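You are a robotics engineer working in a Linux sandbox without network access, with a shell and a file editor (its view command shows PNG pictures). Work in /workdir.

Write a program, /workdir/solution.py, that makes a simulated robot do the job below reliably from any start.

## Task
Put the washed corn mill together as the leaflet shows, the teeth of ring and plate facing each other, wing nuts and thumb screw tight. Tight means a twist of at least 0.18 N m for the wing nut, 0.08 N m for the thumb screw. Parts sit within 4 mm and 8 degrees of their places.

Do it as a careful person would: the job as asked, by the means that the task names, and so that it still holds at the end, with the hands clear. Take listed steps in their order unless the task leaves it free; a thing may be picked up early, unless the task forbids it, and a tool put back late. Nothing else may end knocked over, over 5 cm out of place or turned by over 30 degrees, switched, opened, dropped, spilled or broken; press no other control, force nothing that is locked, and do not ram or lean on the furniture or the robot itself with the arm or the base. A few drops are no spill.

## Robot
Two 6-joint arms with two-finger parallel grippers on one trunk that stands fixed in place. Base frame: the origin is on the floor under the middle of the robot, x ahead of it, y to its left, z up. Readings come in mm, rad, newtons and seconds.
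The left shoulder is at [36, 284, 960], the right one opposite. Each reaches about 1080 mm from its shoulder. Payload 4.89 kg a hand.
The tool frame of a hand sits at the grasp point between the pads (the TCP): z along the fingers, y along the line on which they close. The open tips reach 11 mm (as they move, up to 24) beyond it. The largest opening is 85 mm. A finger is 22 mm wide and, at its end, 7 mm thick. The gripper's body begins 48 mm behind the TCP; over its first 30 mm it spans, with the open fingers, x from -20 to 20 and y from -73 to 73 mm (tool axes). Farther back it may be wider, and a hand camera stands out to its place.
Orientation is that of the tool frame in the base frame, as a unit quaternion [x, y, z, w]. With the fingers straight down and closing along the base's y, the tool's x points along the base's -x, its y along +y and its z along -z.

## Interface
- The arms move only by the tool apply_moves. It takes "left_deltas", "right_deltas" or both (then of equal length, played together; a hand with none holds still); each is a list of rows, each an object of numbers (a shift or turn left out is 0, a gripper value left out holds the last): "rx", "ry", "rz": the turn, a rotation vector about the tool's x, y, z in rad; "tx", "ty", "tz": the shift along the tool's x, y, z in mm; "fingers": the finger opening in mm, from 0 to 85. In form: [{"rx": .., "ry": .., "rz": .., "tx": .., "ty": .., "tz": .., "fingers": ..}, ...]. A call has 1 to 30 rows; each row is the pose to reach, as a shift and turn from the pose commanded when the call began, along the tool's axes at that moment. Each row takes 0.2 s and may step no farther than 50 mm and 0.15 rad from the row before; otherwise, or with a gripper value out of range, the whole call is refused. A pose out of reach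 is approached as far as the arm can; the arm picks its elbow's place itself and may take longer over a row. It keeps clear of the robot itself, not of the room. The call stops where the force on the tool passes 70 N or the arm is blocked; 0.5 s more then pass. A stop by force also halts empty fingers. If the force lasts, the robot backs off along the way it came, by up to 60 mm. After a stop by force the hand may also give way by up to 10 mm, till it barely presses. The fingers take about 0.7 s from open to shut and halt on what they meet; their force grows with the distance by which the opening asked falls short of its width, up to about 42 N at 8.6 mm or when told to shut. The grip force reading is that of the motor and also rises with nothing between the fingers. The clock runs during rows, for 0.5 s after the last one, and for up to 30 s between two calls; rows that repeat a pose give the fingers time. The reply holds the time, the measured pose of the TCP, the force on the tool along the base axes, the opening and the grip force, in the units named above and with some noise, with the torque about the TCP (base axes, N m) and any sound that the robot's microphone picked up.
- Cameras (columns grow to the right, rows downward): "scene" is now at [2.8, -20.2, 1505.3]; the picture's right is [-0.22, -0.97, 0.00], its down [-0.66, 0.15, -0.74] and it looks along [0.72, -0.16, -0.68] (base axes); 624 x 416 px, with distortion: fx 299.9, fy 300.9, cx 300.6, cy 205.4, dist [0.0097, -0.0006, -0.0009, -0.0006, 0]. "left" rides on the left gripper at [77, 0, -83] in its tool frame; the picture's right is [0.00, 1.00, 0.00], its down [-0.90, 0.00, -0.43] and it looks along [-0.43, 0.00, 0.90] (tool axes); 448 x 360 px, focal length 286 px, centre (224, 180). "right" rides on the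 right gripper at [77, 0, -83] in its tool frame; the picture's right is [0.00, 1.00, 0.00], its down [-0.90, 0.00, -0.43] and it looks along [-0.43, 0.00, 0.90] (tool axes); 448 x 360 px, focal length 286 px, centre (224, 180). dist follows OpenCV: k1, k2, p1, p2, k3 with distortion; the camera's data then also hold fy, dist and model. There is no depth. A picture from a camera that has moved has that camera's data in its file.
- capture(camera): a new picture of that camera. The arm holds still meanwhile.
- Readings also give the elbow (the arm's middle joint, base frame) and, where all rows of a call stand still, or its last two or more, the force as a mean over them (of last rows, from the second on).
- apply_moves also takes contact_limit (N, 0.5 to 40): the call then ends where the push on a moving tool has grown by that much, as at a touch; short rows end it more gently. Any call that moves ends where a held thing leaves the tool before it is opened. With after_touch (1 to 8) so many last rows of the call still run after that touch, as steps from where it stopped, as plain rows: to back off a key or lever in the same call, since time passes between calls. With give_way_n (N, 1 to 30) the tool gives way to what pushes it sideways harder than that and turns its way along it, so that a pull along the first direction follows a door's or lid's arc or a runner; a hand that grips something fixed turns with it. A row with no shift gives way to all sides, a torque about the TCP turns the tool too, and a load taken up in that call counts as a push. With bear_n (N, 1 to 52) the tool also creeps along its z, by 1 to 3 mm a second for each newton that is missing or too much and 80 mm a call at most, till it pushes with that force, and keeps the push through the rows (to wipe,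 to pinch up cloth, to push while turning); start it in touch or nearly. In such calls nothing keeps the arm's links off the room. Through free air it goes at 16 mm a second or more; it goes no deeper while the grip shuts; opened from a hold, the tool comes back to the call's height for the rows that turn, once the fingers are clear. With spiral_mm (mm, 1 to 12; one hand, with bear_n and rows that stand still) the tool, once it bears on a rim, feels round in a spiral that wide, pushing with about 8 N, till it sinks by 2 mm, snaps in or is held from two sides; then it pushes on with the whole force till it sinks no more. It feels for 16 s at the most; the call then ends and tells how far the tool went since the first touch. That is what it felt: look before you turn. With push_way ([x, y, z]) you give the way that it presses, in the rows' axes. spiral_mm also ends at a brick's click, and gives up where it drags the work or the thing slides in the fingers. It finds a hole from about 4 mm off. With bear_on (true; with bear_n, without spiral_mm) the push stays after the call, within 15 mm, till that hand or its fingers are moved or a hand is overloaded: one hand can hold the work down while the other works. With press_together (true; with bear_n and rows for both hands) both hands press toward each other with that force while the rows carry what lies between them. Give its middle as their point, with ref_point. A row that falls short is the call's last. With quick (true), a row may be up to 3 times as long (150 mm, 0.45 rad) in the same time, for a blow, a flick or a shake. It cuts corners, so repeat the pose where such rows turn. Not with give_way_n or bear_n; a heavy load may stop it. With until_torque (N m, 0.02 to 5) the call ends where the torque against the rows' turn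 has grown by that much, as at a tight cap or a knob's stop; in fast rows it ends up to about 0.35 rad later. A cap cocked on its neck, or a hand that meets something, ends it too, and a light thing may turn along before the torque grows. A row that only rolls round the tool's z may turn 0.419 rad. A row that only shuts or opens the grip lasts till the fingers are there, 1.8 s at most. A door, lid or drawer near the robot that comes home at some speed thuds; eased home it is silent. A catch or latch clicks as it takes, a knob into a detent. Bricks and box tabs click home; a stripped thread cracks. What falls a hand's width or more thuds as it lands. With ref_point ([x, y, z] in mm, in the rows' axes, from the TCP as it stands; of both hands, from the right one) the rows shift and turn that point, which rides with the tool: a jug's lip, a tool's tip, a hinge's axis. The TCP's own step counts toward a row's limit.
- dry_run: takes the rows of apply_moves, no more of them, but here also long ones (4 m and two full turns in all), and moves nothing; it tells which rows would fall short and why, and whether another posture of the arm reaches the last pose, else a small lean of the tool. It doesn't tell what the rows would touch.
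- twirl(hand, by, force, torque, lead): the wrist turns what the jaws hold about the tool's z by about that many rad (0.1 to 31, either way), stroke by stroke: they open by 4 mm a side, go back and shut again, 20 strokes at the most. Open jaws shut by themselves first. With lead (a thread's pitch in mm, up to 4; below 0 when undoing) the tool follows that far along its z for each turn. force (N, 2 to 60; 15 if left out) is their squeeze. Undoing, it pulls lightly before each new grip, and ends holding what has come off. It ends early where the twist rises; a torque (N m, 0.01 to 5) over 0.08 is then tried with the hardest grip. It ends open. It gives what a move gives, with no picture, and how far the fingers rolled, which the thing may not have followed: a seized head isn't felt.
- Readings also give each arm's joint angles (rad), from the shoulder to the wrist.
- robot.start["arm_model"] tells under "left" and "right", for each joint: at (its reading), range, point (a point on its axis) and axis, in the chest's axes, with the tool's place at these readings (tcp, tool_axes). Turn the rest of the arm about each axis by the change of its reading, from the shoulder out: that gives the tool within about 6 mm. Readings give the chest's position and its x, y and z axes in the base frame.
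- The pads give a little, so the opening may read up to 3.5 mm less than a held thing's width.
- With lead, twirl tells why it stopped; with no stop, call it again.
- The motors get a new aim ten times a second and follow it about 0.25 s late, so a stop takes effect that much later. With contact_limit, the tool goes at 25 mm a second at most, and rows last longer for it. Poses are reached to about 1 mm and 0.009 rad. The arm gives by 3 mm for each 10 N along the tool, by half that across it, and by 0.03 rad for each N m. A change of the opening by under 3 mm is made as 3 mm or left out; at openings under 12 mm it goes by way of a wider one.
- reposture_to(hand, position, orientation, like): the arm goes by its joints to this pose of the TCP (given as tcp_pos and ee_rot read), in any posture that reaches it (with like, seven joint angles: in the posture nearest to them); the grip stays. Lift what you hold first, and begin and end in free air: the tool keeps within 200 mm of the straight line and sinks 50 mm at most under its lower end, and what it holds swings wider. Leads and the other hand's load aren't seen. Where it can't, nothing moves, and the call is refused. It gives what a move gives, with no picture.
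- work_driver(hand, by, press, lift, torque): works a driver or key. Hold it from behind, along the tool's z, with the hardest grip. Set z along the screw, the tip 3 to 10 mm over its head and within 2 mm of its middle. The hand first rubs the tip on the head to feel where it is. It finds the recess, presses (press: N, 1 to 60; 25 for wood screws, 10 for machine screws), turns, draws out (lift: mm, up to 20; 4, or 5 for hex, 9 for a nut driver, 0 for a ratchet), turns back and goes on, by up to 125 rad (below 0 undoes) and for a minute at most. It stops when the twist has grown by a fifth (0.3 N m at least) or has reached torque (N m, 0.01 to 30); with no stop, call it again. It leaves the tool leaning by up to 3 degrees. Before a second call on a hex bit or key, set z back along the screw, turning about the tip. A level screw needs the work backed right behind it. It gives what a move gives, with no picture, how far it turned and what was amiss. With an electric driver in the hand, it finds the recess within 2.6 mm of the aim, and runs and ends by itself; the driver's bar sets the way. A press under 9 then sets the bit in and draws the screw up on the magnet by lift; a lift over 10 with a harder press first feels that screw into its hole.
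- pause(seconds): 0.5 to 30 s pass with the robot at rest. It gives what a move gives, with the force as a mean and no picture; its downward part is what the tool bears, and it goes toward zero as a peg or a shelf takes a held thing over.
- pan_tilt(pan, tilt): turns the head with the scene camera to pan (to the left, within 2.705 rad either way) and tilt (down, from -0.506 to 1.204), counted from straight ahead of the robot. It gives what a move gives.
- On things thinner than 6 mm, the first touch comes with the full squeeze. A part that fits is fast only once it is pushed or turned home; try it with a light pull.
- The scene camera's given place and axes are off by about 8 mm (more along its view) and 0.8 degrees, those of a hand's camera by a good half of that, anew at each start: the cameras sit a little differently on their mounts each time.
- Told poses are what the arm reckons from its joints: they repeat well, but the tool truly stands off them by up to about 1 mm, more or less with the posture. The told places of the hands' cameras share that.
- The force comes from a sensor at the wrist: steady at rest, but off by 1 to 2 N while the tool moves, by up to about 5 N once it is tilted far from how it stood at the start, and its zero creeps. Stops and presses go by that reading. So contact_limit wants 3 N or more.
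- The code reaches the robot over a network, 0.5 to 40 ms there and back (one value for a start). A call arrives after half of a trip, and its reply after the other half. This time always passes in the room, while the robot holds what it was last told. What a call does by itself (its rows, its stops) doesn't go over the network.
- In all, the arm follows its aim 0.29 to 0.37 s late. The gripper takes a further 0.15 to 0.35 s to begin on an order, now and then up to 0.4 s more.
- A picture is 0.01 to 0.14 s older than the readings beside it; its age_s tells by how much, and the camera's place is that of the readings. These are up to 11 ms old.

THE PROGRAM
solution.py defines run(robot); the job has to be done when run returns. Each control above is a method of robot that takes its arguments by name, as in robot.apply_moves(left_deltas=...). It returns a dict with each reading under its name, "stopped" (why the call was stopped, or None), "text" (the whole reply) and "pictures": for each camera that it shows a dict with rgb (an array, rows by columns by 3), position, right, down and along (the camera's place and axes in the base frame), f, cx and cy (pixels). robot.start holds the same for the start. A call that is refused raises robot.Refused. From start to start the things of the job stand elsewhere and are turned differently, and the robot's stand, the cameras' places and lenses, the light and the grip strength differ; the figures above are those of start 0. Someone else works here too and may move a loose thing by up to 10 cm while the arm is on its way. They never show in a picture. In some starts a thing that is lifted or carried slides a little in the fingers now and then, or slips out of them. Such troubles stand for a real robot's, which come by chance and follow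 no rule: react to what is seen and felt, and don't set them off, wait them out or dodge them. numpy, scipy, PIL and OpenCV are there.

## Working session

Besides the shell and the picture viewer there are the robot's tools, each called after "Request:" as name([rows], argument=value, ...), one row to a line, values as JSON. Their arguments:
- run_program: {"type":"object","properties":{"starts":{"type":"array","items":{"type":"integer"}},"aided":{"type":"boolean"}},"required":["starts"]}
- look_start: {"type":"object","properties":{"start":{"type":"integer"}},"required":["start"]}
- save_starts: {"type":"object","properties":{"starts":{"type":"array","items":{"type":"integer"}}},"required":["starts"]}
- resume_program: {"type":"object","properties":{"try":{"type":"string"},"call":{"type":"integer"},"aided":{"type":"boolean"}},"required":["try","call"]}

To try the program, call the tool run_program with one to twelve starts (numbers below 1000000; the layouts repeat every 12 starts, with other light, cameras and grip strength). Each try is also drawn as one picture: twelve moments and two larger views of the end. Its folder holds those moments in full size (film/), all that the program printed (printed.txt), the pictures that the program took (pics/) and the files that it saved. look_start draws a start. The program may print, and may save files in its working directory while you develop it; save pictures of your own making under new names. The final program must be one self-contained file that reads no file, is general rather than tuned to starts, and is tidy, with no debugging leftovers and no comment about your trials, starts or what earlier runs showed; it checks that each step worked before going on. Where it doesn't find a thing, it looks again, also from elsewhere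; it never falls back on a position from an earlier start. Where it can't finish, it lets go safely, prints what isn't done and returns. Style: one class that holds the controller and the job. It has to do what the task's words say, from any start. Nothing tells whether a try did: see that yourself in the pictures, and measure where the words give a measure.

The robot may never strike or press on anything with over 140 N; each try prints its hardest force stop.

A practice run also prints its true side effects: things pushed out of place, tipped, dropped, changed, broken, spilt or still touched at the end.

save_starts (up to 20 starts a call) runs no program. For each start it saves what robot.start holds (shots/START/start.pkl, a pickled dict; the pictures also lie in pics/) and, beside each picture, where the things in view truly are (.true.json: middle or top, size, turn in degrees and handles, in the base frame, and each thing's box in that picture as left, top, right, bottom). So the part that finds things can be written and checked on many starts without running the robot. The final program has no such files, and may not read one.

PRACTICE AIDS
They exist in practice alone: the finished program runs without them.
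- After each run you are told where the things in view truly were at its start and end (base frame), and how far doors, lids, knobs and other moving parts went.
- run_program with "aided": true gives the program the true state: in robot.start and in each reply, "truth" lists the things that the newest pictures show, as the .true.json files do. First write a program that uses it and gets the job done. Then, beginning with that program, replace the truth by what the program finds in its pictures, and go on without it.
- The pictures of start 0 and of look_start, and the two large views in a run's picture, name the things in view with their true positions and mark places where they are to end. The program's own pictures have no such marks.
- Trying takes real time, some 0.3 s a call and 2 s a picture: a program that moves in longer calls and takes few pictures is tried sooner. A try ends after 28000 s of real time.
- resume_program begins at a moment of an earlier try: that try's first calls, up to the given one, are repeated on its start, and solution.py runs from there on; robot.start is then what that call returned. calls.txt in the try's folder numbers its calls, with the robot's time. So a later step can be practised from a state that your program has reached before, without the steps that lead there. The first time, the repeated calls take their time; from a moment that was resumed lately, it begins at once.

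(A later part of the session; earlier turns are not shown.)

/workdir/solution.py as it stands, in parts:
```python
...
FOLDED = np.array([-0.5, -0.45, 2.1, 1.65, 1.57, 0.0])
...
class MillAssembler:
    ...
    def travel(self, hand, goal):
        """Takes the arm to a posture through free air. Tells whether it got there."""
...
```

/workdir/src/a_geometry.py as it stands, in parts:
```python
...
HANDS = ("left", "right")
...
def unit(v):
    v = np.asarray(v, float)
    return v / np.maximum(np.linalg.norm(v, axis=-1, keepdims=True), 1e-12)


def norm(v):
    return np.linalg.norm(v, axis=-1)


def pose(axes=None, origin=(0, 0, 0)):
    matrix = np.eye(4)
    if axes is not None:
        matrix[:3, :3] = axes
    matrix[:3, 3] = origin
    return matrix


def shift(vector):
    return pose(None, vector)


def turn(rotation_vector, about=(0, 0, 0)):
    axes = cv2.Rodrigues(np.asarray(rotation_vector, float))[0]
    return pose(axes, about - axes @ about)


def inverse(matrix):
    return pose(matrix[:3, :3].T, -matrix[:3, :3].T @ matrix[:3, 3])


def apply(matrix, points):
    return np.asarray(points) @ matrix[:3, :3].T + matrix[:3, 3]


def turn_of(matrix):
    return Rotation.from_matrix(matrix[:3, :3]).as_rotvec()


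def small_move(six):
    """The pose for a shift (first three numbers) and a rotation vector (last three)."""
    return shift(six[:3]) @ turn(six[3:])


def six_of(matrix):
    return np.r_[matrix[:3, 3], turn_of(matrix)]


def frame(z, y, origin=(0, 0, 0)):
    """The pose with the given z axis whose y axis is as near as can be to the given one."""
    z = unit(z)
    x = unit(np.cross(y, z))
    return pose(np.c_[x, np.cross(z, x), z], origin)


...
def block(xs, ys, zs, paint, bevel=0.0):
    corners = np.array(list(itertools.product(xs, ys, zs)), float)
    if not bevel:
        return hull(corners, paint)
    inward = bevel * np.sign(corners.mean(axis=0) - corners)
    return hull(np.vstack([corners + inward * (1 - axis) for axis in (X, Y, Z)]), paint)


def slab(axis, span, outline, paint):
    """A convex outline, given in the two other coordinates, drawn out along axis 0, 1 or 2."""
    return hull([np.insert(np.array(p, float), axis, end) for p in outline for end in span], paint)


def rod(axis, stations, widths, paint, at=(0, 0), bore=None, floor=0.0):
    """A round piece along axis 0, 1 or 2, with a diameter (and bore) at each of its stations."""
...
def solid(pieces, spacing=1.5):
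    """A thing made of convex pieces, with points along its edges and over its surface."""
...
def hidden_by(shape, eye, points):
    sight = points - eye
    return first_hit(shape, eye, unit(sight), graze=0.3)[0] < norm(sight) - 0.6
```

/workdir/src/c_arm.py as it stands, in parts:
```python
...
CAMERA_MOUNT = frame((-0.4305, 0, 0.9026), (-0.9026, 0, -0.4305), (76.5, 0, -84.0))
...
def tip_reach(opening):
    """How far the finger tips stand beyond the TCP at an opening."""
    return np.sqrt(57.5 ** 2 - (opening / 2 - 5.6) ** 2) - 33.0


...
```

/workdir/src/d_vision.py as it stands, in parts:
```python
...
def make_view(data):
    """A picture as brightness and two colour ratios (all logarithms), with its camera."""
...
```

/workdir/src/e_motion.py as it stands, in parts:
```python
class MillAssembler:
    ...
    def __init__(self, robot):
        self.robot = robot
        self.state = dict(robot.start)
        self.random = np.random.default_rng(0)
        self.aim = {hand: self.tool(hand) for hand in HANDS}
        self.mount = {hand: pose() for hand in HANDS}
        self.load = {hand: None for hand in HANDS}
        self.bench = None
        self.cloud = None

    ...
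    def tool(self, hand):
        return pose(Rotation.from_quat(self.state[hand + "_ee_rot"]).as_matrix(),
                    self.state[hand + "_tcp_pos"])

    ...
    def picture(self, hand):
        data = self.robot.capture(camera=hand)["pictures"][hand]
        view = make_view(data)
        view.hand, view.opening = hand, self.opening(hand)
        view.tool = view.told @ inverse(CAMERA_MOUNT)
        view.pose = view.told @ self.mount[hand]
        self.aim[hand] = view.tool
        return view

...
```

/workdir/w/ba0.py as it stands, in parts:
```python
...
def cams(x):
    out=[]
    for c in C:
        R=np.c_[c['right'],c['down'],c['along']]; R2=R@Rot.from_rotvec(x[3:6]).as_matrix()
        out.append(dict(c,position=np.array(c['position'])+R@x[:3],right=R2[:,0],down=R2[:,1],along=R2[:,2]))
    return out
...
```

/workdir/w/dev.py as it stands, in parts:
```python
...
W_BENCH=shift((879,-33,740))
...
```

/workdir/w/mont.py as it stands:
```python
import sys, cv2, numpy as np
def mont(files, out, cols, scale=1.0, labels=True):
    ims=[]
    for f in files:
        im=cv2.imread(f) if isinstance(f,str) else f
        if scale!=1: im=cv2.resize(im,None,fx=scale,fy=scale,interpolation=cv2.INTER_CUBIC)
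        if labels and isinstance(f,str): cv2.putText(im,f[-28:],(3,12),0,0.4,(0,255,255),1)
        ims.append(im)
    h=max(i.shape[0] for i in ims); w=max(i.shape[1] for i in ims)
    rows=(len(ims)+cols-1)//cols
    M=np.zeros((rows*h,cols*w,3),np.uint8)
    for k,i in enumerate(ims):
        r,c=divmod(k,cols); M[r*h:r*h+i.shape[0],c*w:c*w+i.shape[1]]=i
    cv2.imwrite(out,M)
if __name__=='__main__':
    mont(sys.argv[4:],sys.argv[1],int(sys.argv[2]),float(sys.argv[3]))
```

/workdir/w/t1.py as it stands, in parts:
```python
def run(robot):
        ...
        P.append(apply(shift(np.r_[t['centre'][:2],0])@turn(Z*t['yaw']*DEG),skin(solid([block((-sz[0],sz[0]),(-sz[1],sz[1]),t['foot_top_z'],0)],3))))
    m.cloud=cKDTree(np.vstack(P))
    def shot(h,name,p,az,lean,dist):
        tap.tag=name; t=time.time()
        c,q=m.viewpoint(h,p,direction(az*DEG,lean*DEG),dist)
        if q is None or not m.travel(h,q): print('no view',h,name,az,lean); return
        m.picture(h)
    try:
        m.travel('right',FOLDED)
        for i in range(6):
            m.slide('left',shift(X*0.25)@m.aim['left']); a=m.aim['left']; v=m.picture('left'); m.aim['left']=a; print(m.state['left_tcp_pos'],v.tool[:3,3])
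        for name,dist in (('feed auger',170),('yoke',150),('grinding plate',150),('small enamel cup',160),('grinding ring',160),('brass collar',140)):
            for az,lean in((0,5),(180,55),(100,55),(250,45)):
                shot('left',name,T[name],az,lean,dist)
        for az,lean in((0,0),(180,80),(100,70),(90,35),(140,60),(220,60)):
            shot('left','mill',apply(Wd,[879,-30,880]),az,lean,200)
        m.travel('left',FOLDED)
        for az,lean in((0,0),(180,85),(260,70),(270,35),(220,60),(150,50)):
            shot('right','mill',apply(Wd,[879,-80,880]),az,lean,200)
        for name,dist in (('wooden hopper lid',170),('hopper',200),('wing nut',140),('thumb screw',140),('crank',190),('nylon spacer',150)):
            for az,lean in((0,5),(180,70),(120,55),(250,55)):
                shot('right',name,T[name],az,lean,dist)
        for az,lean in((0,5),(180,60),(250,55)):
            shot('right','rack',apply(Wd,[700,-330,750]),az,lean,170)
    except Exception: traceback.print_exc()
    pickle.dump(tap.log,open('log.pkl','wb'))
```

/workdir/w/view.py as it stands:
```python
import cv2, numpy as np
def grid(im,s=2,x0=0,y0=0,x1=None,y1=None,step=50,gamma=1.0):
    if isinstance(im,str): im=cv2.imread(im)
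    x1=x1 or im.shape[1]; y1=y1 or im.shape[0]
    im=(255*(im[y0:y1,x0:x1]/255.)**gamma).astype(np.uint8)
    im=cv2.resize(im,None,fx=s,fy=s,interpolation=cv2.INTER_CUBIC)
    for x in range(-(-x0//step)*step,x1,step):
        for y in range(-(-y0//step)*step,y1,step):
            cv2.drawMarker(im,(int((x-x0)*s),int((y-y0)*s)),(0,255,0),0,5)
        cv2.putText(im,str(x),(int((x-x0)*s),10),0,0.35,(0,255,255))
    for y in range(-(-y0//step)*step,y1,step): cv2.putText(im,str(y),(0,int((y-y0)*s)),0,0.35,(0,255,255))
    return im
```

Request:
run_program(starts=[0], aided=true)

```text
start 0: the program ran to its end; ended at 259 s after 114 calls; force stops 0; side effects: none; picture: runs/008_start0/film.png
truly, at the start (base frame, mm): feed auger middle [774.0, 169.0, 756.0], turned 88.0 degrees; grinding ring middle [673.0, -9.0, 777.0], turned -90.0 degrees; grinding plate middle [889.0, 70.0, 754.0], turned 106.0 degrees; brass collar middle [649.0, -161.0, 759.0], turned -79.0 degrees; yoke middle [863.0, 186.0, 758.0], turned 142.0 degrees; nylon spacer middle [1014.0, -107.0, 753.0], turned 3.0 degrees; crank middle [925.0, -359.0, 830.0], turned -90.0 degrees; hopper middle [777.0, -514.0, 778.0], turned -175.0 degrees; wooden hopper lid middle [864.0, -239.0, 757.0], turned 17.0 degrees; small enamel cup middle [769.0, -7.0, 757.0], turned -33.0 degrees; wing nut middle [716.0, -281.0, 747.0], turned -5.0 degrees; wing nut middle [872.0, -399.0, 747.0], turned 33.0 degrees; thumb screw middle [937.0, -430.0, 746.0], turned 126.0 degrees; new brass impeller middle [700.0, 430.0, 752.0], turned -90.0 degrees
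truly, at the end (base frame, mm): feed auger middle [774.0, 169.0, 756.0], turned 88.0 degrees; grinding ring middle [673.0, -9.0, 777.0], turned -90.0 degrees; grinding plate middle [889.0, 70.0, 754.0], turned 106.0 degrees; brass collar middle [649.0, -161.0, 759.0], turned -79.0 degrees; yoke middle [863.0, 186.0, 758.0], turned 142.0 degrees; nylon spacer middle [1014.0, -107.0, 753.0], turned 3.0 degrees; crank middle [925.0, -359.0, 830.0], turned -90.0 degrees; hopper middle [777.0, -514.0, 778.0], turned -175.0 degrees; wooden hopper lid middle [864.0, -239.0, 757.0], turned 17.0 degrees; small enamel cup middle [769.0, -7.0, 757.0], turned -33.0 degrees; wing nut middle [716.0, -281.0, 747.0], turned -5.0 degrees; wing nut middle [872.0, -399.0, 747.0], turned 33.0 degrees; knurled impeller nut middle [678.0, 540.0, 747.0], turned -90.0 degrees; new brass impeller middle [700.0, 430.0, 752.0], turned -90.0 degrees
[586.8, 190.1, 1088.0] [ 586.61  189.88 1088.31]
[586.8, 190.0, 1088.0] [ 586.61  189.87 1088.31]
[586.8, 190.0, 1088.0] [ 586.61  189.87 1088.31]
[587.6, 190.1, 1088.1] [ 587.47  189.47 1088.18]
[587.5, 190.1, 1088.0] [ 587.47  189.47 1088.08]
[587.5, 190.1, 1088.0] [ 587.47  189.47 1088.08]
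no view left yoke 250 45
no view left grinding plate 180 55
no view left grinding plate 250 45
no view left small enamel cup 100 55
no view left small enamel cup 250 45
no view right wing nut 0 5
no view right wing nut 180 70
no view right wing nut 120 55
no view right wing nut 250 55
no view right thumb screw 0 5
no view right thumb screw 180 70
no view right thumb screw 120 55
no view right thumb screw 250 55
no view right nylon spacer 0 5
no view right nylon spacer 180 70
no view right nylon spacer 120 55
no view right nylon spacer 250 55
```

```bash
cd /workdir; cat > w/off.py <<'E'
import sys, glob, json, pickle, os, time
sys.path.insert(0,'/workdir/w')
src=''.join(open(f).read() for f in sorted(glob.glob('/workdir/src/*.py')))+open('/workdir/w/dev.py').read()
open(f'/tmp/_all{os.getpid()%4}.py','w').write(src)
exec(compile(src,f'/tmp/_all{os.getpid()%4}.py','exec'))
from mont import mont
from view import grid
def load_run(d):
    d=glob.glob(f'/workdir/runs/{d}*')[0]
    log=pickle.load(open(d+'/log.pkl','rb'))
    F=[f for f in sorted(glob.glob(d+'/pics/*.png'),key=lambda f:int(os.path.basename(f).split('_')[0])) if '/000_' not in f]
    F=F[len(F)-len(log):]
    V=[]
    for e,f in zip(log,F):
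        bgr=cv2.imread(f); v=make_view(dict(e['data'],rgb=bgr[...,::-1])); v.bgr=bgr; v.tag=e['tag']; v.e=e; v.file=f; v.n=e['n']
        if e['cam']!='scene':
            v.hand=e['cam']; v.opening=e['state'][v.hand+'_gripper_width']; v.tool=v.told@inverse(CAMERA_MOUNT)
            if e.get('mount') is not None: v.pose=v.told@e['mount'][v.hand]
        V.append(v)
    return V
E
python3 - <<'E'
exec(open('/workdir/w/off.py').read())
V=load_run('008')
for v in V[:6]:
    print(cv2.phaseCorrelate(V[0].image[120:230,:,0].copy(),v.image[120:230,:,0].copy(),cv2.createHanningWindow((448,110),cv2.CV_32F))[0],v.told[:3,3],turn_of(inverse(V[0].told)@v.told)*1000,v.e['state']['left_joint angles'])
for h in HANDS:
    D=np.array([apply(inverse(v.tool),v.e['state'][h+'_tcp_pos']) for v in V[6:] if v.hand==h]); print(h,D.mean(0),D.std(0))
    D=np.array([turn_of(inverse(v.tool)@pose(Rotation.from_quat(v.e['state'][h+'_ee_rot']).as_matrix())) for v in V[6:] if v.hand==h])*1000; print(h,D.mean(0),D.std(0))
print([v.e['state'][v.hand+'_tcp_pos'] for v in V[6:16]])
print([(i,v.tag) for i,v in enumerate(V)])
mont([v.bgr[20:290,60:390] for v in V[6:25]],'w/a.png',5,1)
E
```

```text
(3.752802513190545e-10, -6.401990049198503e-11) [ 510.1  190.  1172.3] [0. 0. 0.] [0.176, 0.164, 0.0, 1.532, 1.696, 1.571, 0.176]
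(0.007874643152888439, -0.02373983107569444) [ 510.1  190.  1172.3] [-0.   -0.02  0.05] [0.176, 0.164, 0.0, 1.532, 1.696, 1.571, 0.176]
(0.03670549766954423, -0.010330168715483978) [ 510.1  190.  1172.3] [-0.   -0.07  0.05] [0.176, 0.164, 0.0, 1.532, 1.696, 1.571, 0.176]
(0.13431240015111712, -0.6253972834021937) [ 511.   189.6 1172.2] [0.4  0.   0.26] [0.176, 0.168, 0.0, 1.529, 1.696, 1.571, 0.176]
(0.09635574657900747, -0.6147657990163538) [ 511.   189.6 1172.1] [0.4  0.   0.26] [0.176, 0.168, 0.0, 1.529, 1.696, 1.571, 0.176]
(0.08412160554718184, -0.6456634561462877) [ 511.   189.6 1172.1] [0.4  0.   0.26] [0.176, 0.168, 0.0, 1.529, 1.696, 1.571, 0.176]
left [0.01 0.49 0.14] [0.14 0.14 0.14]
left [-0.19 -0.33 -1.13] [1.08 1.03 0.87]
right [ 0.07 -0.33 -0.73] [0.16 0.14 0.14]
right [-0.22 -0.14 -1.26] [1.31 1.09 0.7 ]
[[765.0, 210.9, 822.2], [740.6, 195.4, 821.9], [739.4, 198.7, 818.9], [730.2, 154.4, 819.7], [826.8, 203.7, 805.6], [848.6, 203.2, 815.8], [850.0, 196.8, 818.4], [864.5, 115.7, 788.2], [870.0, 80.3, 812.5], [734.2, -20.4, 816.1]]
[(0, ''), (1, ''), (2, ''), (3, ''), (4, ''), (5, ''), (6, 'feed auger'), (7, 'feed auger'), (8, 'feed auger'), (9, 'feed auger'), (10, 'yoke'), (11, 'yoke'), (12, 'yoke'), (13, 'grinding plate'), (14, 'grinding plate'), (15, 'small enamel cup'), (16, 'small enamel cup'), (17, 'grinding ring'), (18, 'grinding ring'), (19, 'grinding ring'), (20, 'grinding ring'), (21, 'brass collar'), (22, 'brass collar'), (23, 'brass collar'), (24, 'brass collar'), (25, 'mill'), (26, 'mill'), (27, 'mill'), (28, 'mill'), (29, 'mill'), (30, 'mill'), (31, 'mill'), (32, 'mill'), (33, 'mill'), (34, 'mill'), (35, 'mill'), (36, 'mill'), (37, 'wooden hopper lid'), (38, 'wooden hopper lid'), (39, 'wooden hopper lid'), (40, 'wooden hopper lid'), (41, 'hopper'),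 (42, 'hopper'), (43, 'hopper'), (44, 'hopper'), (45, 'crank'), (46, 'crank'), (47, 'crank'), (48, 'crank'), (49, 'rack'), (50, 'rack'), (51, 'rack')]
```

View /workdir/w/a.png

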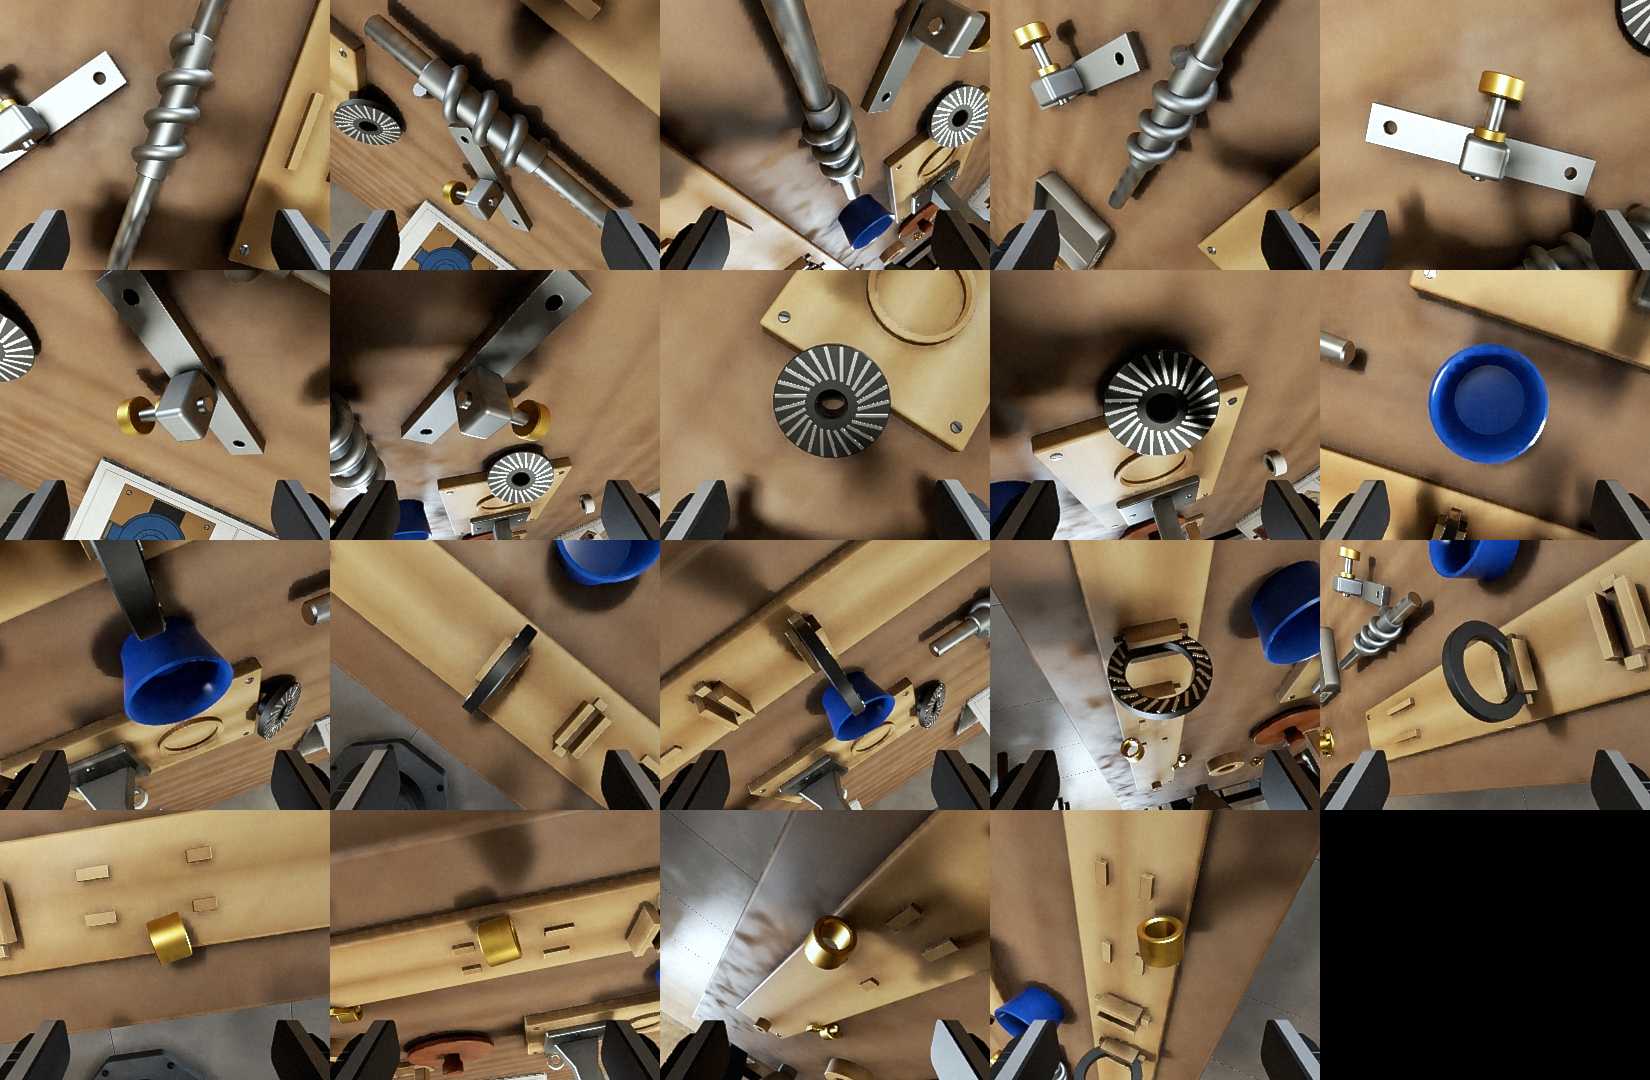

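```bash
cd /workdir
python3 - <<'E'
exec(open('/workdir/w/off.py').read())
mont([v.bgr[20:290,60:390] for v in [V[i] for i in (25,26,27,32,33)]+V[37:]],'w/a.png',5,1)
E
```

```text
Traceback (most recent call last):
  File "<stdin>", line 2, in <module>
NameError: name 'V' is not defined
```

View /workdir/w/a.png

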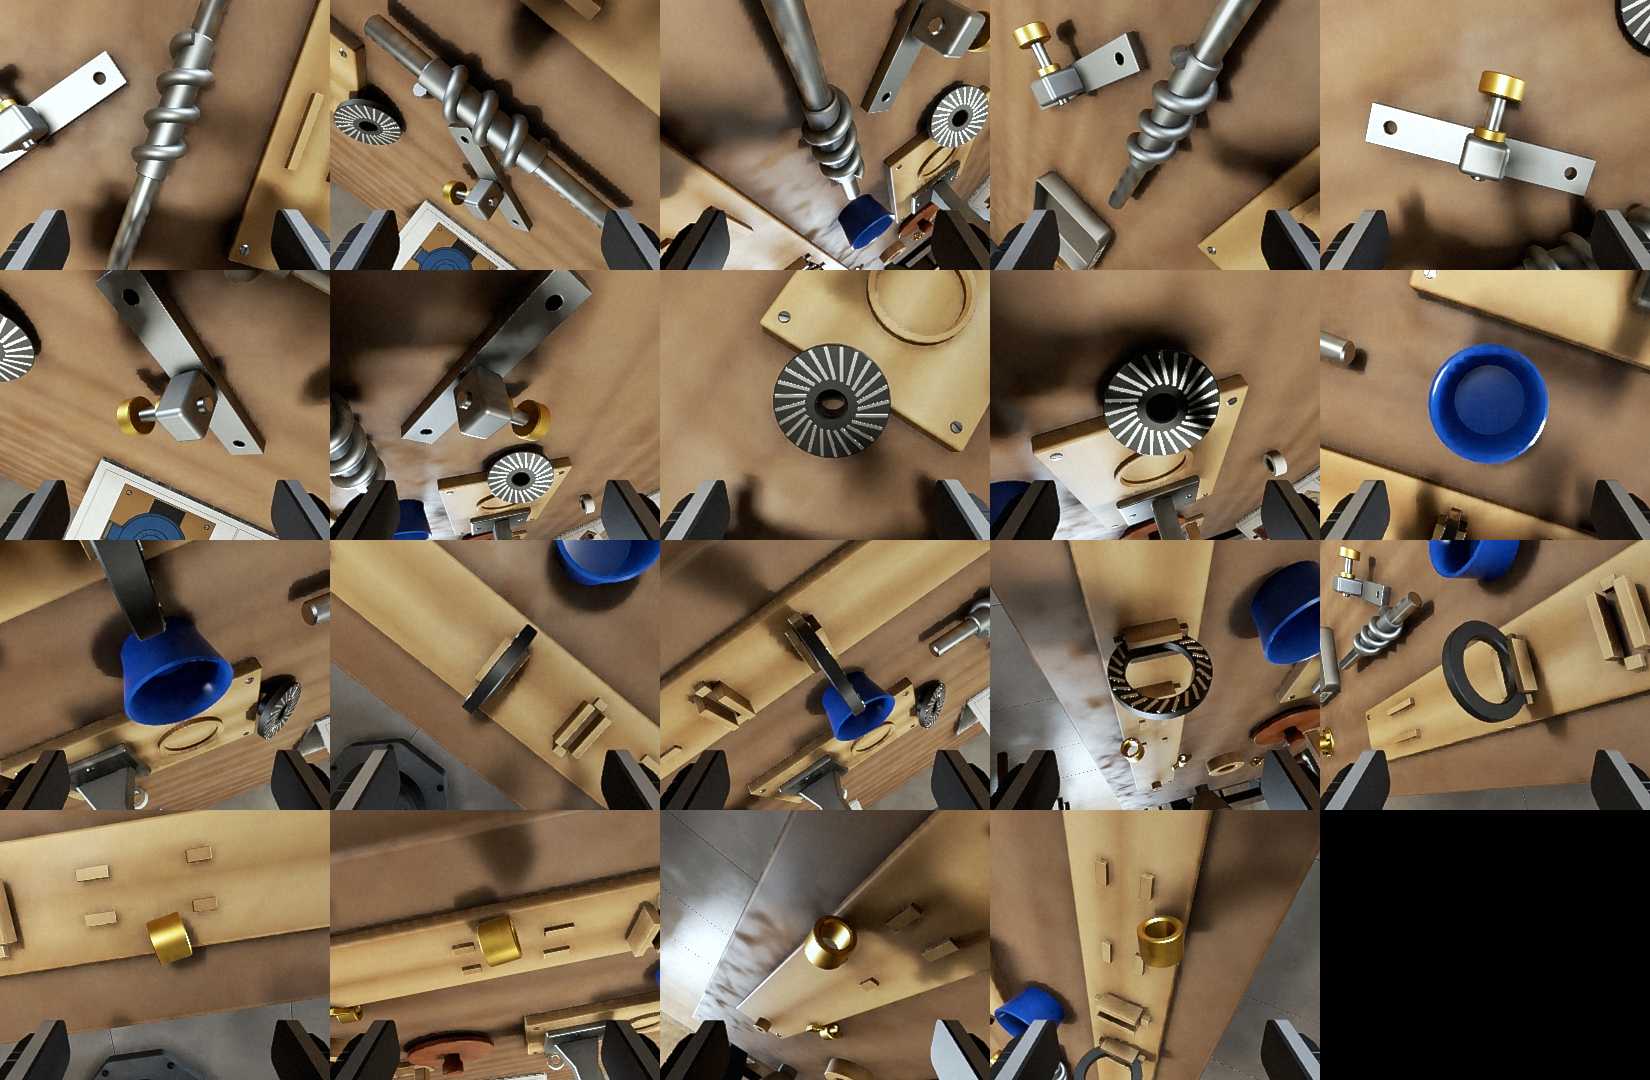

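```bash
cd /workdir; python3 - <<'E'
s=open('w/t1.py').read()
i=s.index("        m.travel('right',FOLDED)"); j=s.index("    except Exception")
s=s[:i]+"""        m.travel('right',FOLDED)
        for az,lean in((180,80),(110,60),(150,25),(200,50)):
            shot('left','mill',apply(Wd,[879,-30,880]),az,lean,200)
        for name,dist in (('feed auger',190),):
            for az,lean in((0,5),(180,75),(120,55)):
                shot('left',name,T[name],az,lean,dist)
        m.travel('left',FOLDED)
        for az,lean in((180,80),(260,70),(220,25),(160,50)):
            shot('right','mill',apply(Wd,[879,-80,880]),az,lean,200)
        for name,dist in (('wing nut',140),('thumb screw',140),('nylon spacer',140)):
            for az,lean in((0,5),(180,75),(130,55),(240,55)):
                shot('right',name,T[name],az,lean,dist)
        shot('right','hopper',T['hopper'],180,85,180)
        shot('right','grinding plate',T['grinding plate'],200,72,200)
"""+s[j:]
open('w/t1.py','w').write(s)
E
cat src/*.py w/dev.py w/t1.py > solution.py
```

```text
(no output)
```

Request:
run_program(starts=[8], aided=true)

```text
start 8: the program ran to its end; ended at 144 s after 57 calls; force stops 0; side effects: none; picture: runs/009_start8/film.png
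truly, at the start (base frame, mm): feed auger middle [676.0, 135.0, 764.0], turned -90.0 degrees; grinding ring middle [673.0, -9.0, 777.0], turned -90.0 degrees; grinding plate middle [766.0, -55.0, 749.0], turned -7.0 degrees; brass collar middle [724.0, 24.0, 751.0], turned 89.0 degrees; yoke middle [1028.0, 44.0, 758.0], turned 71.0 degrees; nylon spacer middle [681.0, -313.0, 761.0], turned -66.0 degrees; crank middle [925.0, -359.0, 830.0], turned -90.0 degrees; hopper middle [716.0, -456.0, 778.0], turned -3.0 degrees; wooden hopper lid middle [845.0, -211.0, 757.0], turned 92.0 degrees; small enamel cup middle [760.0, 143.0, 757.0], turned 3.0 degrees; wing nut middle [751.0, -374.0, 747.0], turned 8.0 degrees; wing nut middle [674.0, -231.0, 755.0], turned -86.0 degrees; thumb screw middle [735.0, -242.0, 746.0], turned -166.0 degrees; new brass impeller middle [700.0, 430.0, 752.0], turned -90.0 degrees; scrap tray middle [820.0, 390.0, 751.0], turned -90.0 degrees
truly, at the end (base frame, mm): feed auger middle [676.0, 135.0, 764.0], turned -90.0 degrees; grinding ring middle [673.0, -9.0, 777.0], turned -90.0 degrees; grinding plate middle [766.0, -55.0, 749.0], turned -7.0 degrees; brass collar middle [724.0, 24.0, 751.0], turned 89.0 degrees; yoke middle [1028.0, 44.0, 758.0], turned 71.0 degrees; nylon spacer middle [681.0, -313.0, 761.0], turned -66.0 degrees; crank middle [925.0, -359.0, 830.0], turned -90.0 degrees; hopper middle [716.0, -456.0, 778.0], turned -3.0 degrees; wooden hopper lid middle [845.0, -211.0, 757.0], turned 92.0 degrees; small enamel cup middle [760.0, 143.0, 757.0], turned 3.0 degrees; wing nut middle [751.0, -374.0, 747.0], turned 8.0 degrees; wing nut middle [674.0, -231.0, 755.0], turned -86.0 degrees; knurled impeller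 nut middle [678.0, 540.0, 747.0], turned -90.0 degrees; new brass impeller middle [700.0, 430.0, 752.0], turned -90.0 degrees
```

```bash
cd /workdir; rm w/a.png; python3 - <<'E'
exec(open('/workdir/w/off.py').read())
V=load_run('008');U=load_run('009')
print([(i,v.tag) for i,v in enumerate(U)])
mont([v.bgr[20:270,80:370] for v in [V[i] for i in (25,27,33,38,41,42,46,50)]+[U[4],U[5],U[-2],U[-1]]],'w/a.png',4,1.2)
mont([v.bgr[105:195,175:275] for v in U if v.tag in('wing nut','thumb screw','nylon spacer')],'w/b.png',4,3)
E
```

```text
[(0, 'mill'), (1, 'mill'), (2, 'mill'), (3, 'mill'), (4, 'feed auger'), (5, 'feed auger'), (6, 'feed auger'), (7, 'mill'), (8, 'mill'), (9, 'mill'), (10, 'mill'), (11, 'wing nut'), (12, 'wing nut'), (13, 'wing nut'), (14, 'wing nut'), (15, 'thumb screw'), (16, 'thumb screw'), (17, 'thumb screw'), (18, 'thumb screw'), (19, 'nylon spacer'), (20, 'nylon spacer'), (21, 'nylon spacer'), (22, 'nylon spacer'), (23, 'hopper'), (24, 'grinding plate')]
```

View /workdir/w/a.png

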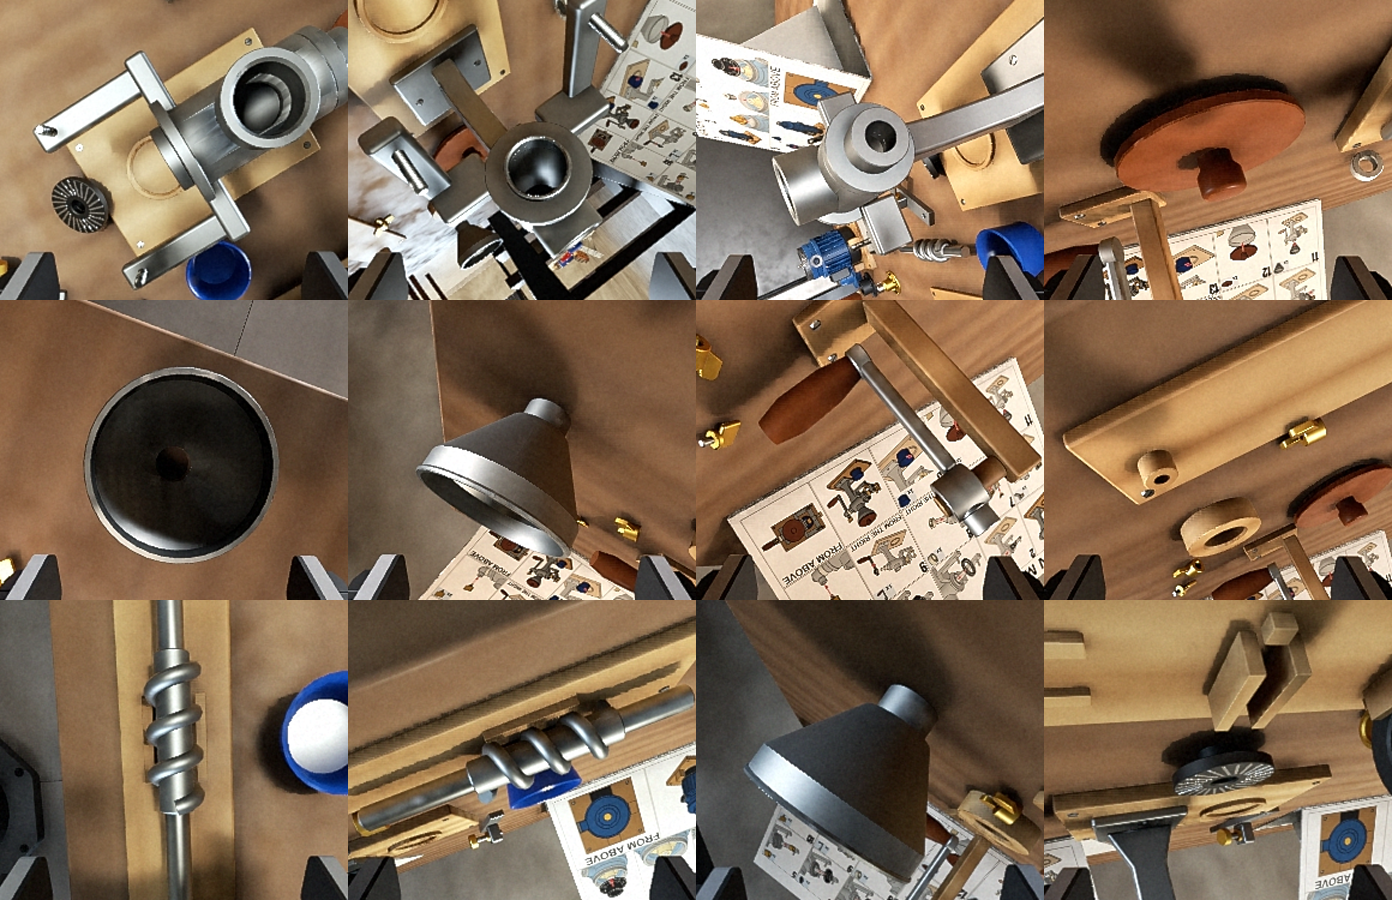

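View /workdir/w/b.png

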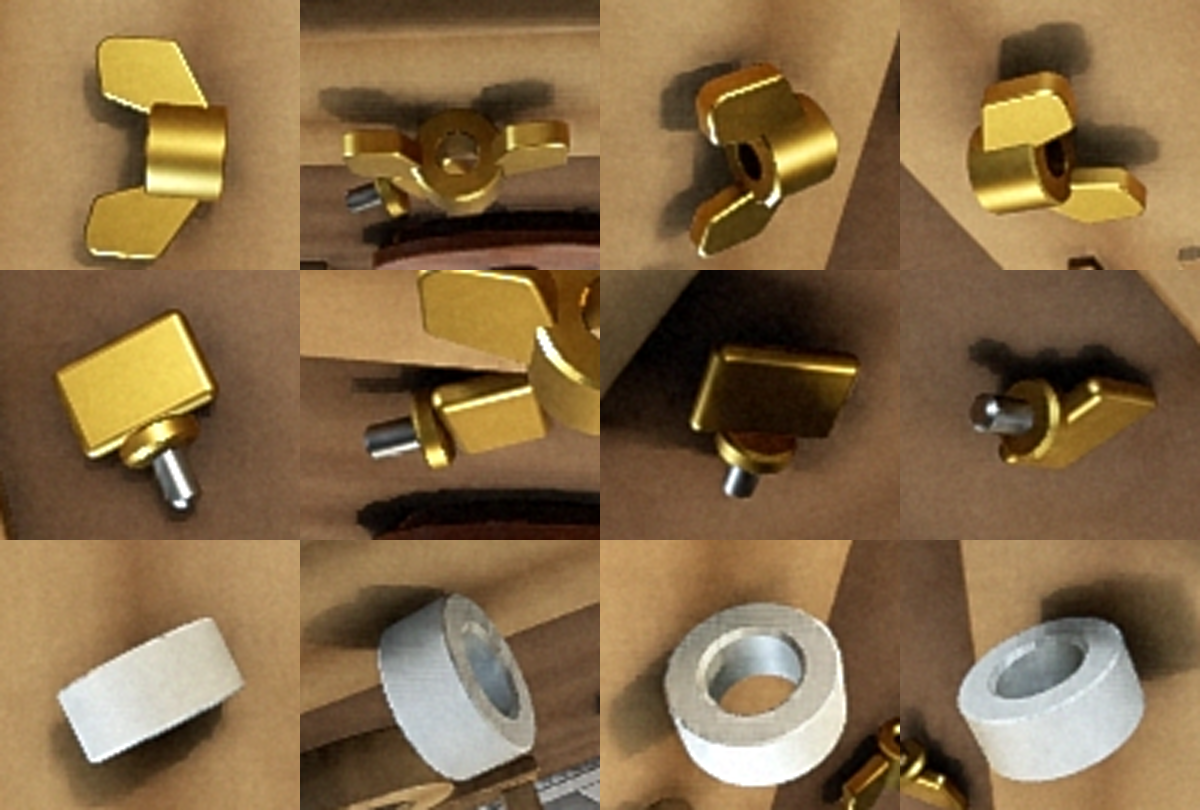

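```bash
cd /workdir; cat > src/d_vision.py <<'E'


# ---------------------------------------------------------------------------------------- vision

def make_view(data):
    """A picture without distortion, with its camera."""
    matrix = np.array([[data["f"], 0, data["cx"] - 0.5],
                       [0, data.get("fy", data["f"]), data["cy"] - 0.5], [0, 0, 1]])
    rgb = np.asarray(data["rgb"], np.float32)
    if data.get("dist") is not None:
        rgb = cv2.undistort(rgb, matrix, np.asarray(data["dist"], float))
    axes = Rotation.from_matrix(np.c_[data["right"], data["down"], data["along"]]).as_matrix()
    told = pose(axes, data["position"])
    return SimpleNamespace(image=cv2.GaussianBlur(rgb, (0, 0), 0.6), matrix=matrix, told=told,
                           pose=told, hand=None)


def pixels_of(view, seen):
    """The pixels of points that are given in the camera's frame."""
    seen = seen @ view.matrix.T
    return seen[..., :2] / np.maximum(seen[..., 2:], 1.0)


def project(view, points):
    return pixels_of(view, (points - view.pose[:3, 3]) @ view.pose[:3, :3])


def rays_of(view, pixels):
    """Unit rays through pixels, in the camera's frame."""
    return unit(np.insert(np.asarray(pixels, float), 2, 1, axis=-1) @ np.linalg.inv(view.matrix).T)


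def on_level(view, pixels, height):
    rays = rays_of(view, pixels) @ view.pose[:3, :3].T
    return view.pose[:3, 3] + rays * (height - view.pose[2, 3]) / np.minimum(rays[..., 2:], -1e-3)


def in_picture(view, pixels, border=3):
    size = np.array(view.image.shape[1::-1])
    return np.all((pixels > border) & (pixels < size - 1 - border), axis=-1)


def sample(image, pixels):
    """An image's values at an array (rows by columns by 2) of pixels."""
    return cv2.remap(image, pixels.astype(np.float32), None, cv2.INTER_LINEAR,
                     borderMode=cv2.BORDER_REPLICATE)


def behind_fingers(view, seen):
    """Which points, given in a hand camera's frame, its own fingers hide."""
    points, eye = apply(view.mount, seen), view.mount[:3, 3]
    hidden = np.zeros(len(seen), bool)
    for finger in finger_poses(view.opening):
        local = inverse(finger)
        hidden |= hidden_by(FINGER, apply(local, eye), apply(local, points))
    return hidden


def outline(view, shape, seen_at, blockers=(), most=400):
    """The visible edges of a solid at a pose in the camera's frame: points, tangents, lengths."""
    eye = inverse(seen_at)[:3, 3]
    facing = np.einsum("ijk,ik->ij", shape.normals, eye - shape.points) > 0
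    index = np.nonzero((facing[:, 0] != facing[:, 1]) | (shape.sharp & facing[:, 0]) | shape.rim)[0]
    index = index[in_picture(view, pixels_of(view, apply(seen_at, shape.points[index])))]
    stride = len(index) // (2 * most) + 1
    index = index[::stride]
    index = index[~hidden_by(shape, eye, shape.points[index])]
    seen = apply(seen_at, shape.points[index])
    hidden = behind_fingers(view, seen) if view.hand and shape is not PAD else seen[:, 2] < 0
    for blocker, where in blockers:
        local = inverse(where) @ view.pose
        hidden |= hidden_by(blocker, local[:3, 3], apply(local, seen))
    index, seen = index[~hidden], seen[~hidden]
    pixels = pixels_of(view, seen)
    along = pixels_of(view, seen + shape.tangents[index] @ seen_at[:3, :3].T) - pixels
    return SimpleNamespace(points=shape.points[index], pixels=pixels,
                           normals=unit(along)[:, ::-1] * (1, -1),
                           lengths=norm(along) * shape.lengths[index] * stride)


def edges_across(view, marks, reach):
    """For each outline point: the offsets of the picture's edges across it, and their strengths."""
    offsets = np.arange(-np.ceil(reach) - 2, np.ceil(reach) + 3)
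    profile = sample(view.image, marks.pixels[:, None] + offsets[:, None] * marks.normals[:, None])
    change, colour = profile[:, 2:] - profile[:, :-2], profile[:, 2:] + profile[:, :-2] + 40
    brighter = np.einsum("ijk,ijk->ij", change, unit(colour))
    slope = np.sqrt(np.maximum(9 * norm(change) ** 2 - 8 * brighter ** 2, 1e-6))
    before, peak, after = slope[:, :-2], slope[:, 1:-1], slope[:, 2:]
    is_peak = (peak >= before) & (peak > after)
    between = 0.5 * (before - after) / np.where(is_peak, before - 2 * peak + after, -np.inf)
    contrast = (2 * peak / norm(colour[:, 1:-1])) ** 2
    return offsets[2:-2] + between, is_peak * contrast / (contrast + 0.16 ** 2)


def edge_support(view, marks, spread=0.8):
    """For each outline point: how well the picture shows an edge there, from 0 to 1."""
    if not len(marks.points):
        return np.zeros(0)
    offsets, strengths = edges_across(view, marks, 2.5 * spread)
    return (strengths * np.exp(-0.5 * (offsets / spread) ** 2)).max(axis=1)


def fit_edges(sightings, doubt, spreads):
    """Adjusts parameters until outlines lie on the pictures' edges.

    A sighting is a view, a solid, a function from the parameters to the solid's pose in the
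    camera's frame, and the things that may hide it. The parameters start at zero, give or take
    their doubt. The search narrows through the spreads (pixels).
    """
    doubt = np.asarray(doubt, float)
    scaled = np.zeros(len(doubt))
    for spread in spreads:
        rows = []
        for view, shape, place, blockers in sightings:
            marks = outline(view, shape, place(scaled * doubt), blockers)
            if len(marks.points) < 5:
                continue
            nudged = [pixels_of(view, apply(place((scaled + nudge) * doubt), marks.points))
                      for nudge in 1e-3 * np.eye(len(doubt))]
            slopes = np.einsum("pij,ij->ip", nudged - marks.pixels, marks.normals) / 1e-3
            rows.append((slopes, marks.lengths, *edges_across(view, marks, 2.5 * spread + 1)))
        if not rows:
            break
        slopes, lengths, offsets, strengths = map(np.concatenate, zip(*rows))
        step = np.zeros(len(doubt))
        for _ in range(8):
            misses = offsets - (slopes @ step)[:, None]
            odds = strengths ** 2 * np.exp(-0.5 * (misses / spread) ** 2)
            odds *= (lengths / (odds.sum(axis=1) + 0.1) / (8 * spread ** 2))[:, None]
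            step = np.linalg.solve(slopes.T * odds.sum(axis=1) @ slopes + np.eye(len(doubt)),
                                   slopes.T @ (odds * offsets).sum(axis=1) - scaled)
        scaled += step
    return scaled * doubt
E
python3 - <<'E'
p='/workdir/src/e_motion.py'; s=open(p).read()
s=s.replace("self.mount = {hand: pose() for hand in HANDS}","self.mount = {hand: CAMERA_MOUNT for hand in HANDS}")
s=s.replace("        view.pose = view.told @ self.mount[hand]\n","        view.mount = self.mount[hand]\n        view.pose = view.tool @ view.mount\n")
open(p,'w').write(s)
p='/workdir/w/off.py'; s=open(p).read()
s=s.replace("            if e.get('mount') is not None: v.pose=v.told@e['mount'][v.hand]\n","            v.mount=e['mount'][v.hand] if e.get('mount') is not None else CAMERA_MOUNT; v.pose=v.tool@v.mount\n")
s+='''
def draw(v,items,s=3,crop=None,size=None,blockers=(),gamma=1):
    """items: (shape, pose in base)"""
    ms=[outline(v,sh,inverse(v.pose)@T,blockers,most=900) for sh,T in items]
    px=np.vstack([m.pixels for m in ms])
    H,W=v.bgr.shape[:2]
    if crop is None:
        if len(ms[0].pixels)==0: return np.zeros((10,10,3),np.uint8)
        lo=np.maximum(ms[0].pixels.min(0)-12,0).astype(int); hi=np.minimum(ms[0].pixels.max(0)+12,(W,H)).astype(int)
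    else: lo=np.array(crop[:2]);hi=np.array(crop[2:])
    if size: s=min(size[0]/(hi[0]-lo[0]),size[1]/(hi[1]-lo[1]))
    im=cv2.resize((255*(v.bgr[lo[1]:hi[1],lo[0]:hi[0]]/255.)**gamma).astype(np.uint8),None,fx=s,fy=s,interpolation=cv2.INTER_CUBIC)
    for p in (px-lo+0.5)*s-0.5: cv2.circle(im,tuple((p*16).astype(int)),12,(0,255,0),-1,cv2.LINE_AA,4)
    return im
def set_mount(V,M):
    for v in V:
        if v.hand in M: v.mount=M[v.hand]; v.pose=v.tool@v.mount
def tune(build,P,pairs,steps=(1,0.5,0.25),keys=None,spread=0.8):
    """pairs: list of (view, pose in camera, blockers)"""
    def sc(P):
        sh=build(P); a=b=0
        for v,T,bl in pairs:
            m=outline(v,sh,T,bl,most=5000); a+=edge_support(v,m,spread)@m.lengths; b+=m.lengths.sum()
        return a/b
    best=sc(P)
    for st in steps:
        for k in keys or P:
            for sg in(1,-1):
                ok=False
                for _ in range(4):
                    Q=dict(P); Q[k]+=sg*st; s=sc(Q)
                    if s>best: best=s; P=Q; ok=True
                    else: break
                if ok: break
    return P,best
'''
open(p,'w').write(s)
E
cat >> src/c_arm.py <<'E'


def finger_poses(opening):
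    """The two fingers in the tool frame; a finger's origin is at the tip of its gripping face."""
    tip = shift((0, opening / 2, tip_reach(opening)))
    return tip, turn(np.pi * Z) @ tip


PAD = solid([block((-11, 11), (0, 5.0), (-37.5, 0), "black")])
FINGER = solid([block((-11.4, 11.4), (-0.3, 7), (-38, 0.4), "black"),
                slab(0, (-7.5, 7.5), [(6, -2), (9, -2), (14, -20), (16, -45), (6, -45)], "black"),
                slab(0, (-20, 20), [(1, -39), (18, -36), (60, -62), (60, -90), (-8, -90)], "black")])
E
cat > w/m1.py <<'E'
exec(open('/workdir/w/off.py').read())
def mill(p):
    p=SimpleNamespace(**p); h=p.h
    ps=[rod(1,(p.b0,p.f0),p.bd,'steel',(0,h),bore=p.bore),rod(1,(p.f0,0),p.fd,'steel',(0,h),bore=p.bore),rod(1,(0,p.s1),p.sd,'steel',(0,h),bore=p.mouth),
     rod(1,(p.r0,p.b0),p.rd,'steel',(0,h),bore=p.rb),rod(2,(h+12,h+p.t1),p.td,'steel',(0,p.ty),bore=p.tb),
     block((-p.bw,p.bw),(p.by0,p.by1),(0,p.bt),'pine'),block((-p.fw,p.fw),(p.fy0,p.fy1),(p.bt,p.ft),'steel',1),
     block((-p.cw,p.cw),(p.cy0,p.cy1),(p.ft,h-20),'steel',1),rod(2,(p.bt,p.ch),p.cd,'pine',(0,p.cy),bore=p.cb)]
    for s in(1,-1):
        ps+=[block(sorted((s*p.ai,s*p.ao)),(p.xy0+3,p.a1),(h+p.az0,h+p.az1),'steel',1),block(sorted((s*20,s*p.ao)),(p.xy0,p.xy1),(h+p.az0,h+p.xz1),'steel',1),
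             rod(2,(h+p.az1,h+p.st),p.std,'steel',(s*p.sx,p.sy))]
    return solid(ps,2)
P=dict(h=150,b0=-85,f0=-6,bd=44,bore=33,fd=58,s1=7,sd=38,mouth=34,r0=-100,rd=26,rb=15,t1=39,td=39,ty=-44,tb=30,bw=65,by0=-119,by1=86,bt=11,fw=38,fy0=-100,fy1=-30,ft=20,cw=9,cy0=-60,cy1=-30,ch=15,cd=60,cy=20,cb=54,ai=43,ao=61,xy0=-16,xy1=-3,a1=70,az0=-34,az1=-25,xz1=-8,st=-4,std=6,sx=52,sy=59)
def calib(V,shape,bench,spreads=(4,2,1,0.7,0.7),fingers=False):
    M={v.hand:v.mount for v in V}; S=[]
    for v in V:
        k=6+6*HANDS.index(v.hand)
        S.append((v,shape,lambda x,v=v,k=k:inverse(v.tool@M[v.hand]@small_move(x[k:k+6]))@bench@small_move(x[:6]),()))
    x=fit_edges(S,[10,10,10,.002,.002,.03]+[4,4,4,.01,.01,.01]*2,spreads)
    return bench@small_move(x[:6]),{h:M[h]@small_move(x[6+6*i:12+6*i]) for i,h in enumerate(HANDS) if h in M}
if __name__=='__main__':
    V=load_run('008'); A=[v for v in V if v.tag=='mill']
    t=time.time(); B,M=calib(A,mill(P),W_BENCH); set_mount(V,M); print(time.time()-t,six_of(B),[six_of(inverse(CAMERA_MOUNT)@m)*[1,1,1,57,57,57] for m in M.values()])
    mont([draw(v,[(mill(P),B)],size=(520,480)) for v in [A[i] for i in(0,1,2,7,8,10)]],'w/a.png',3)
E
python3 w/m1.py
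```

```text
0.2514371871948242 [880.53 -30.78 740.46   0.    -0.    -0.01] [array([-0.3 , -0.8 ,  0.1 , -0.18, -0.76,  0.43]), array([-3.33,  0.06, -5.24,  0.82,  0.76, -0.33])]
```

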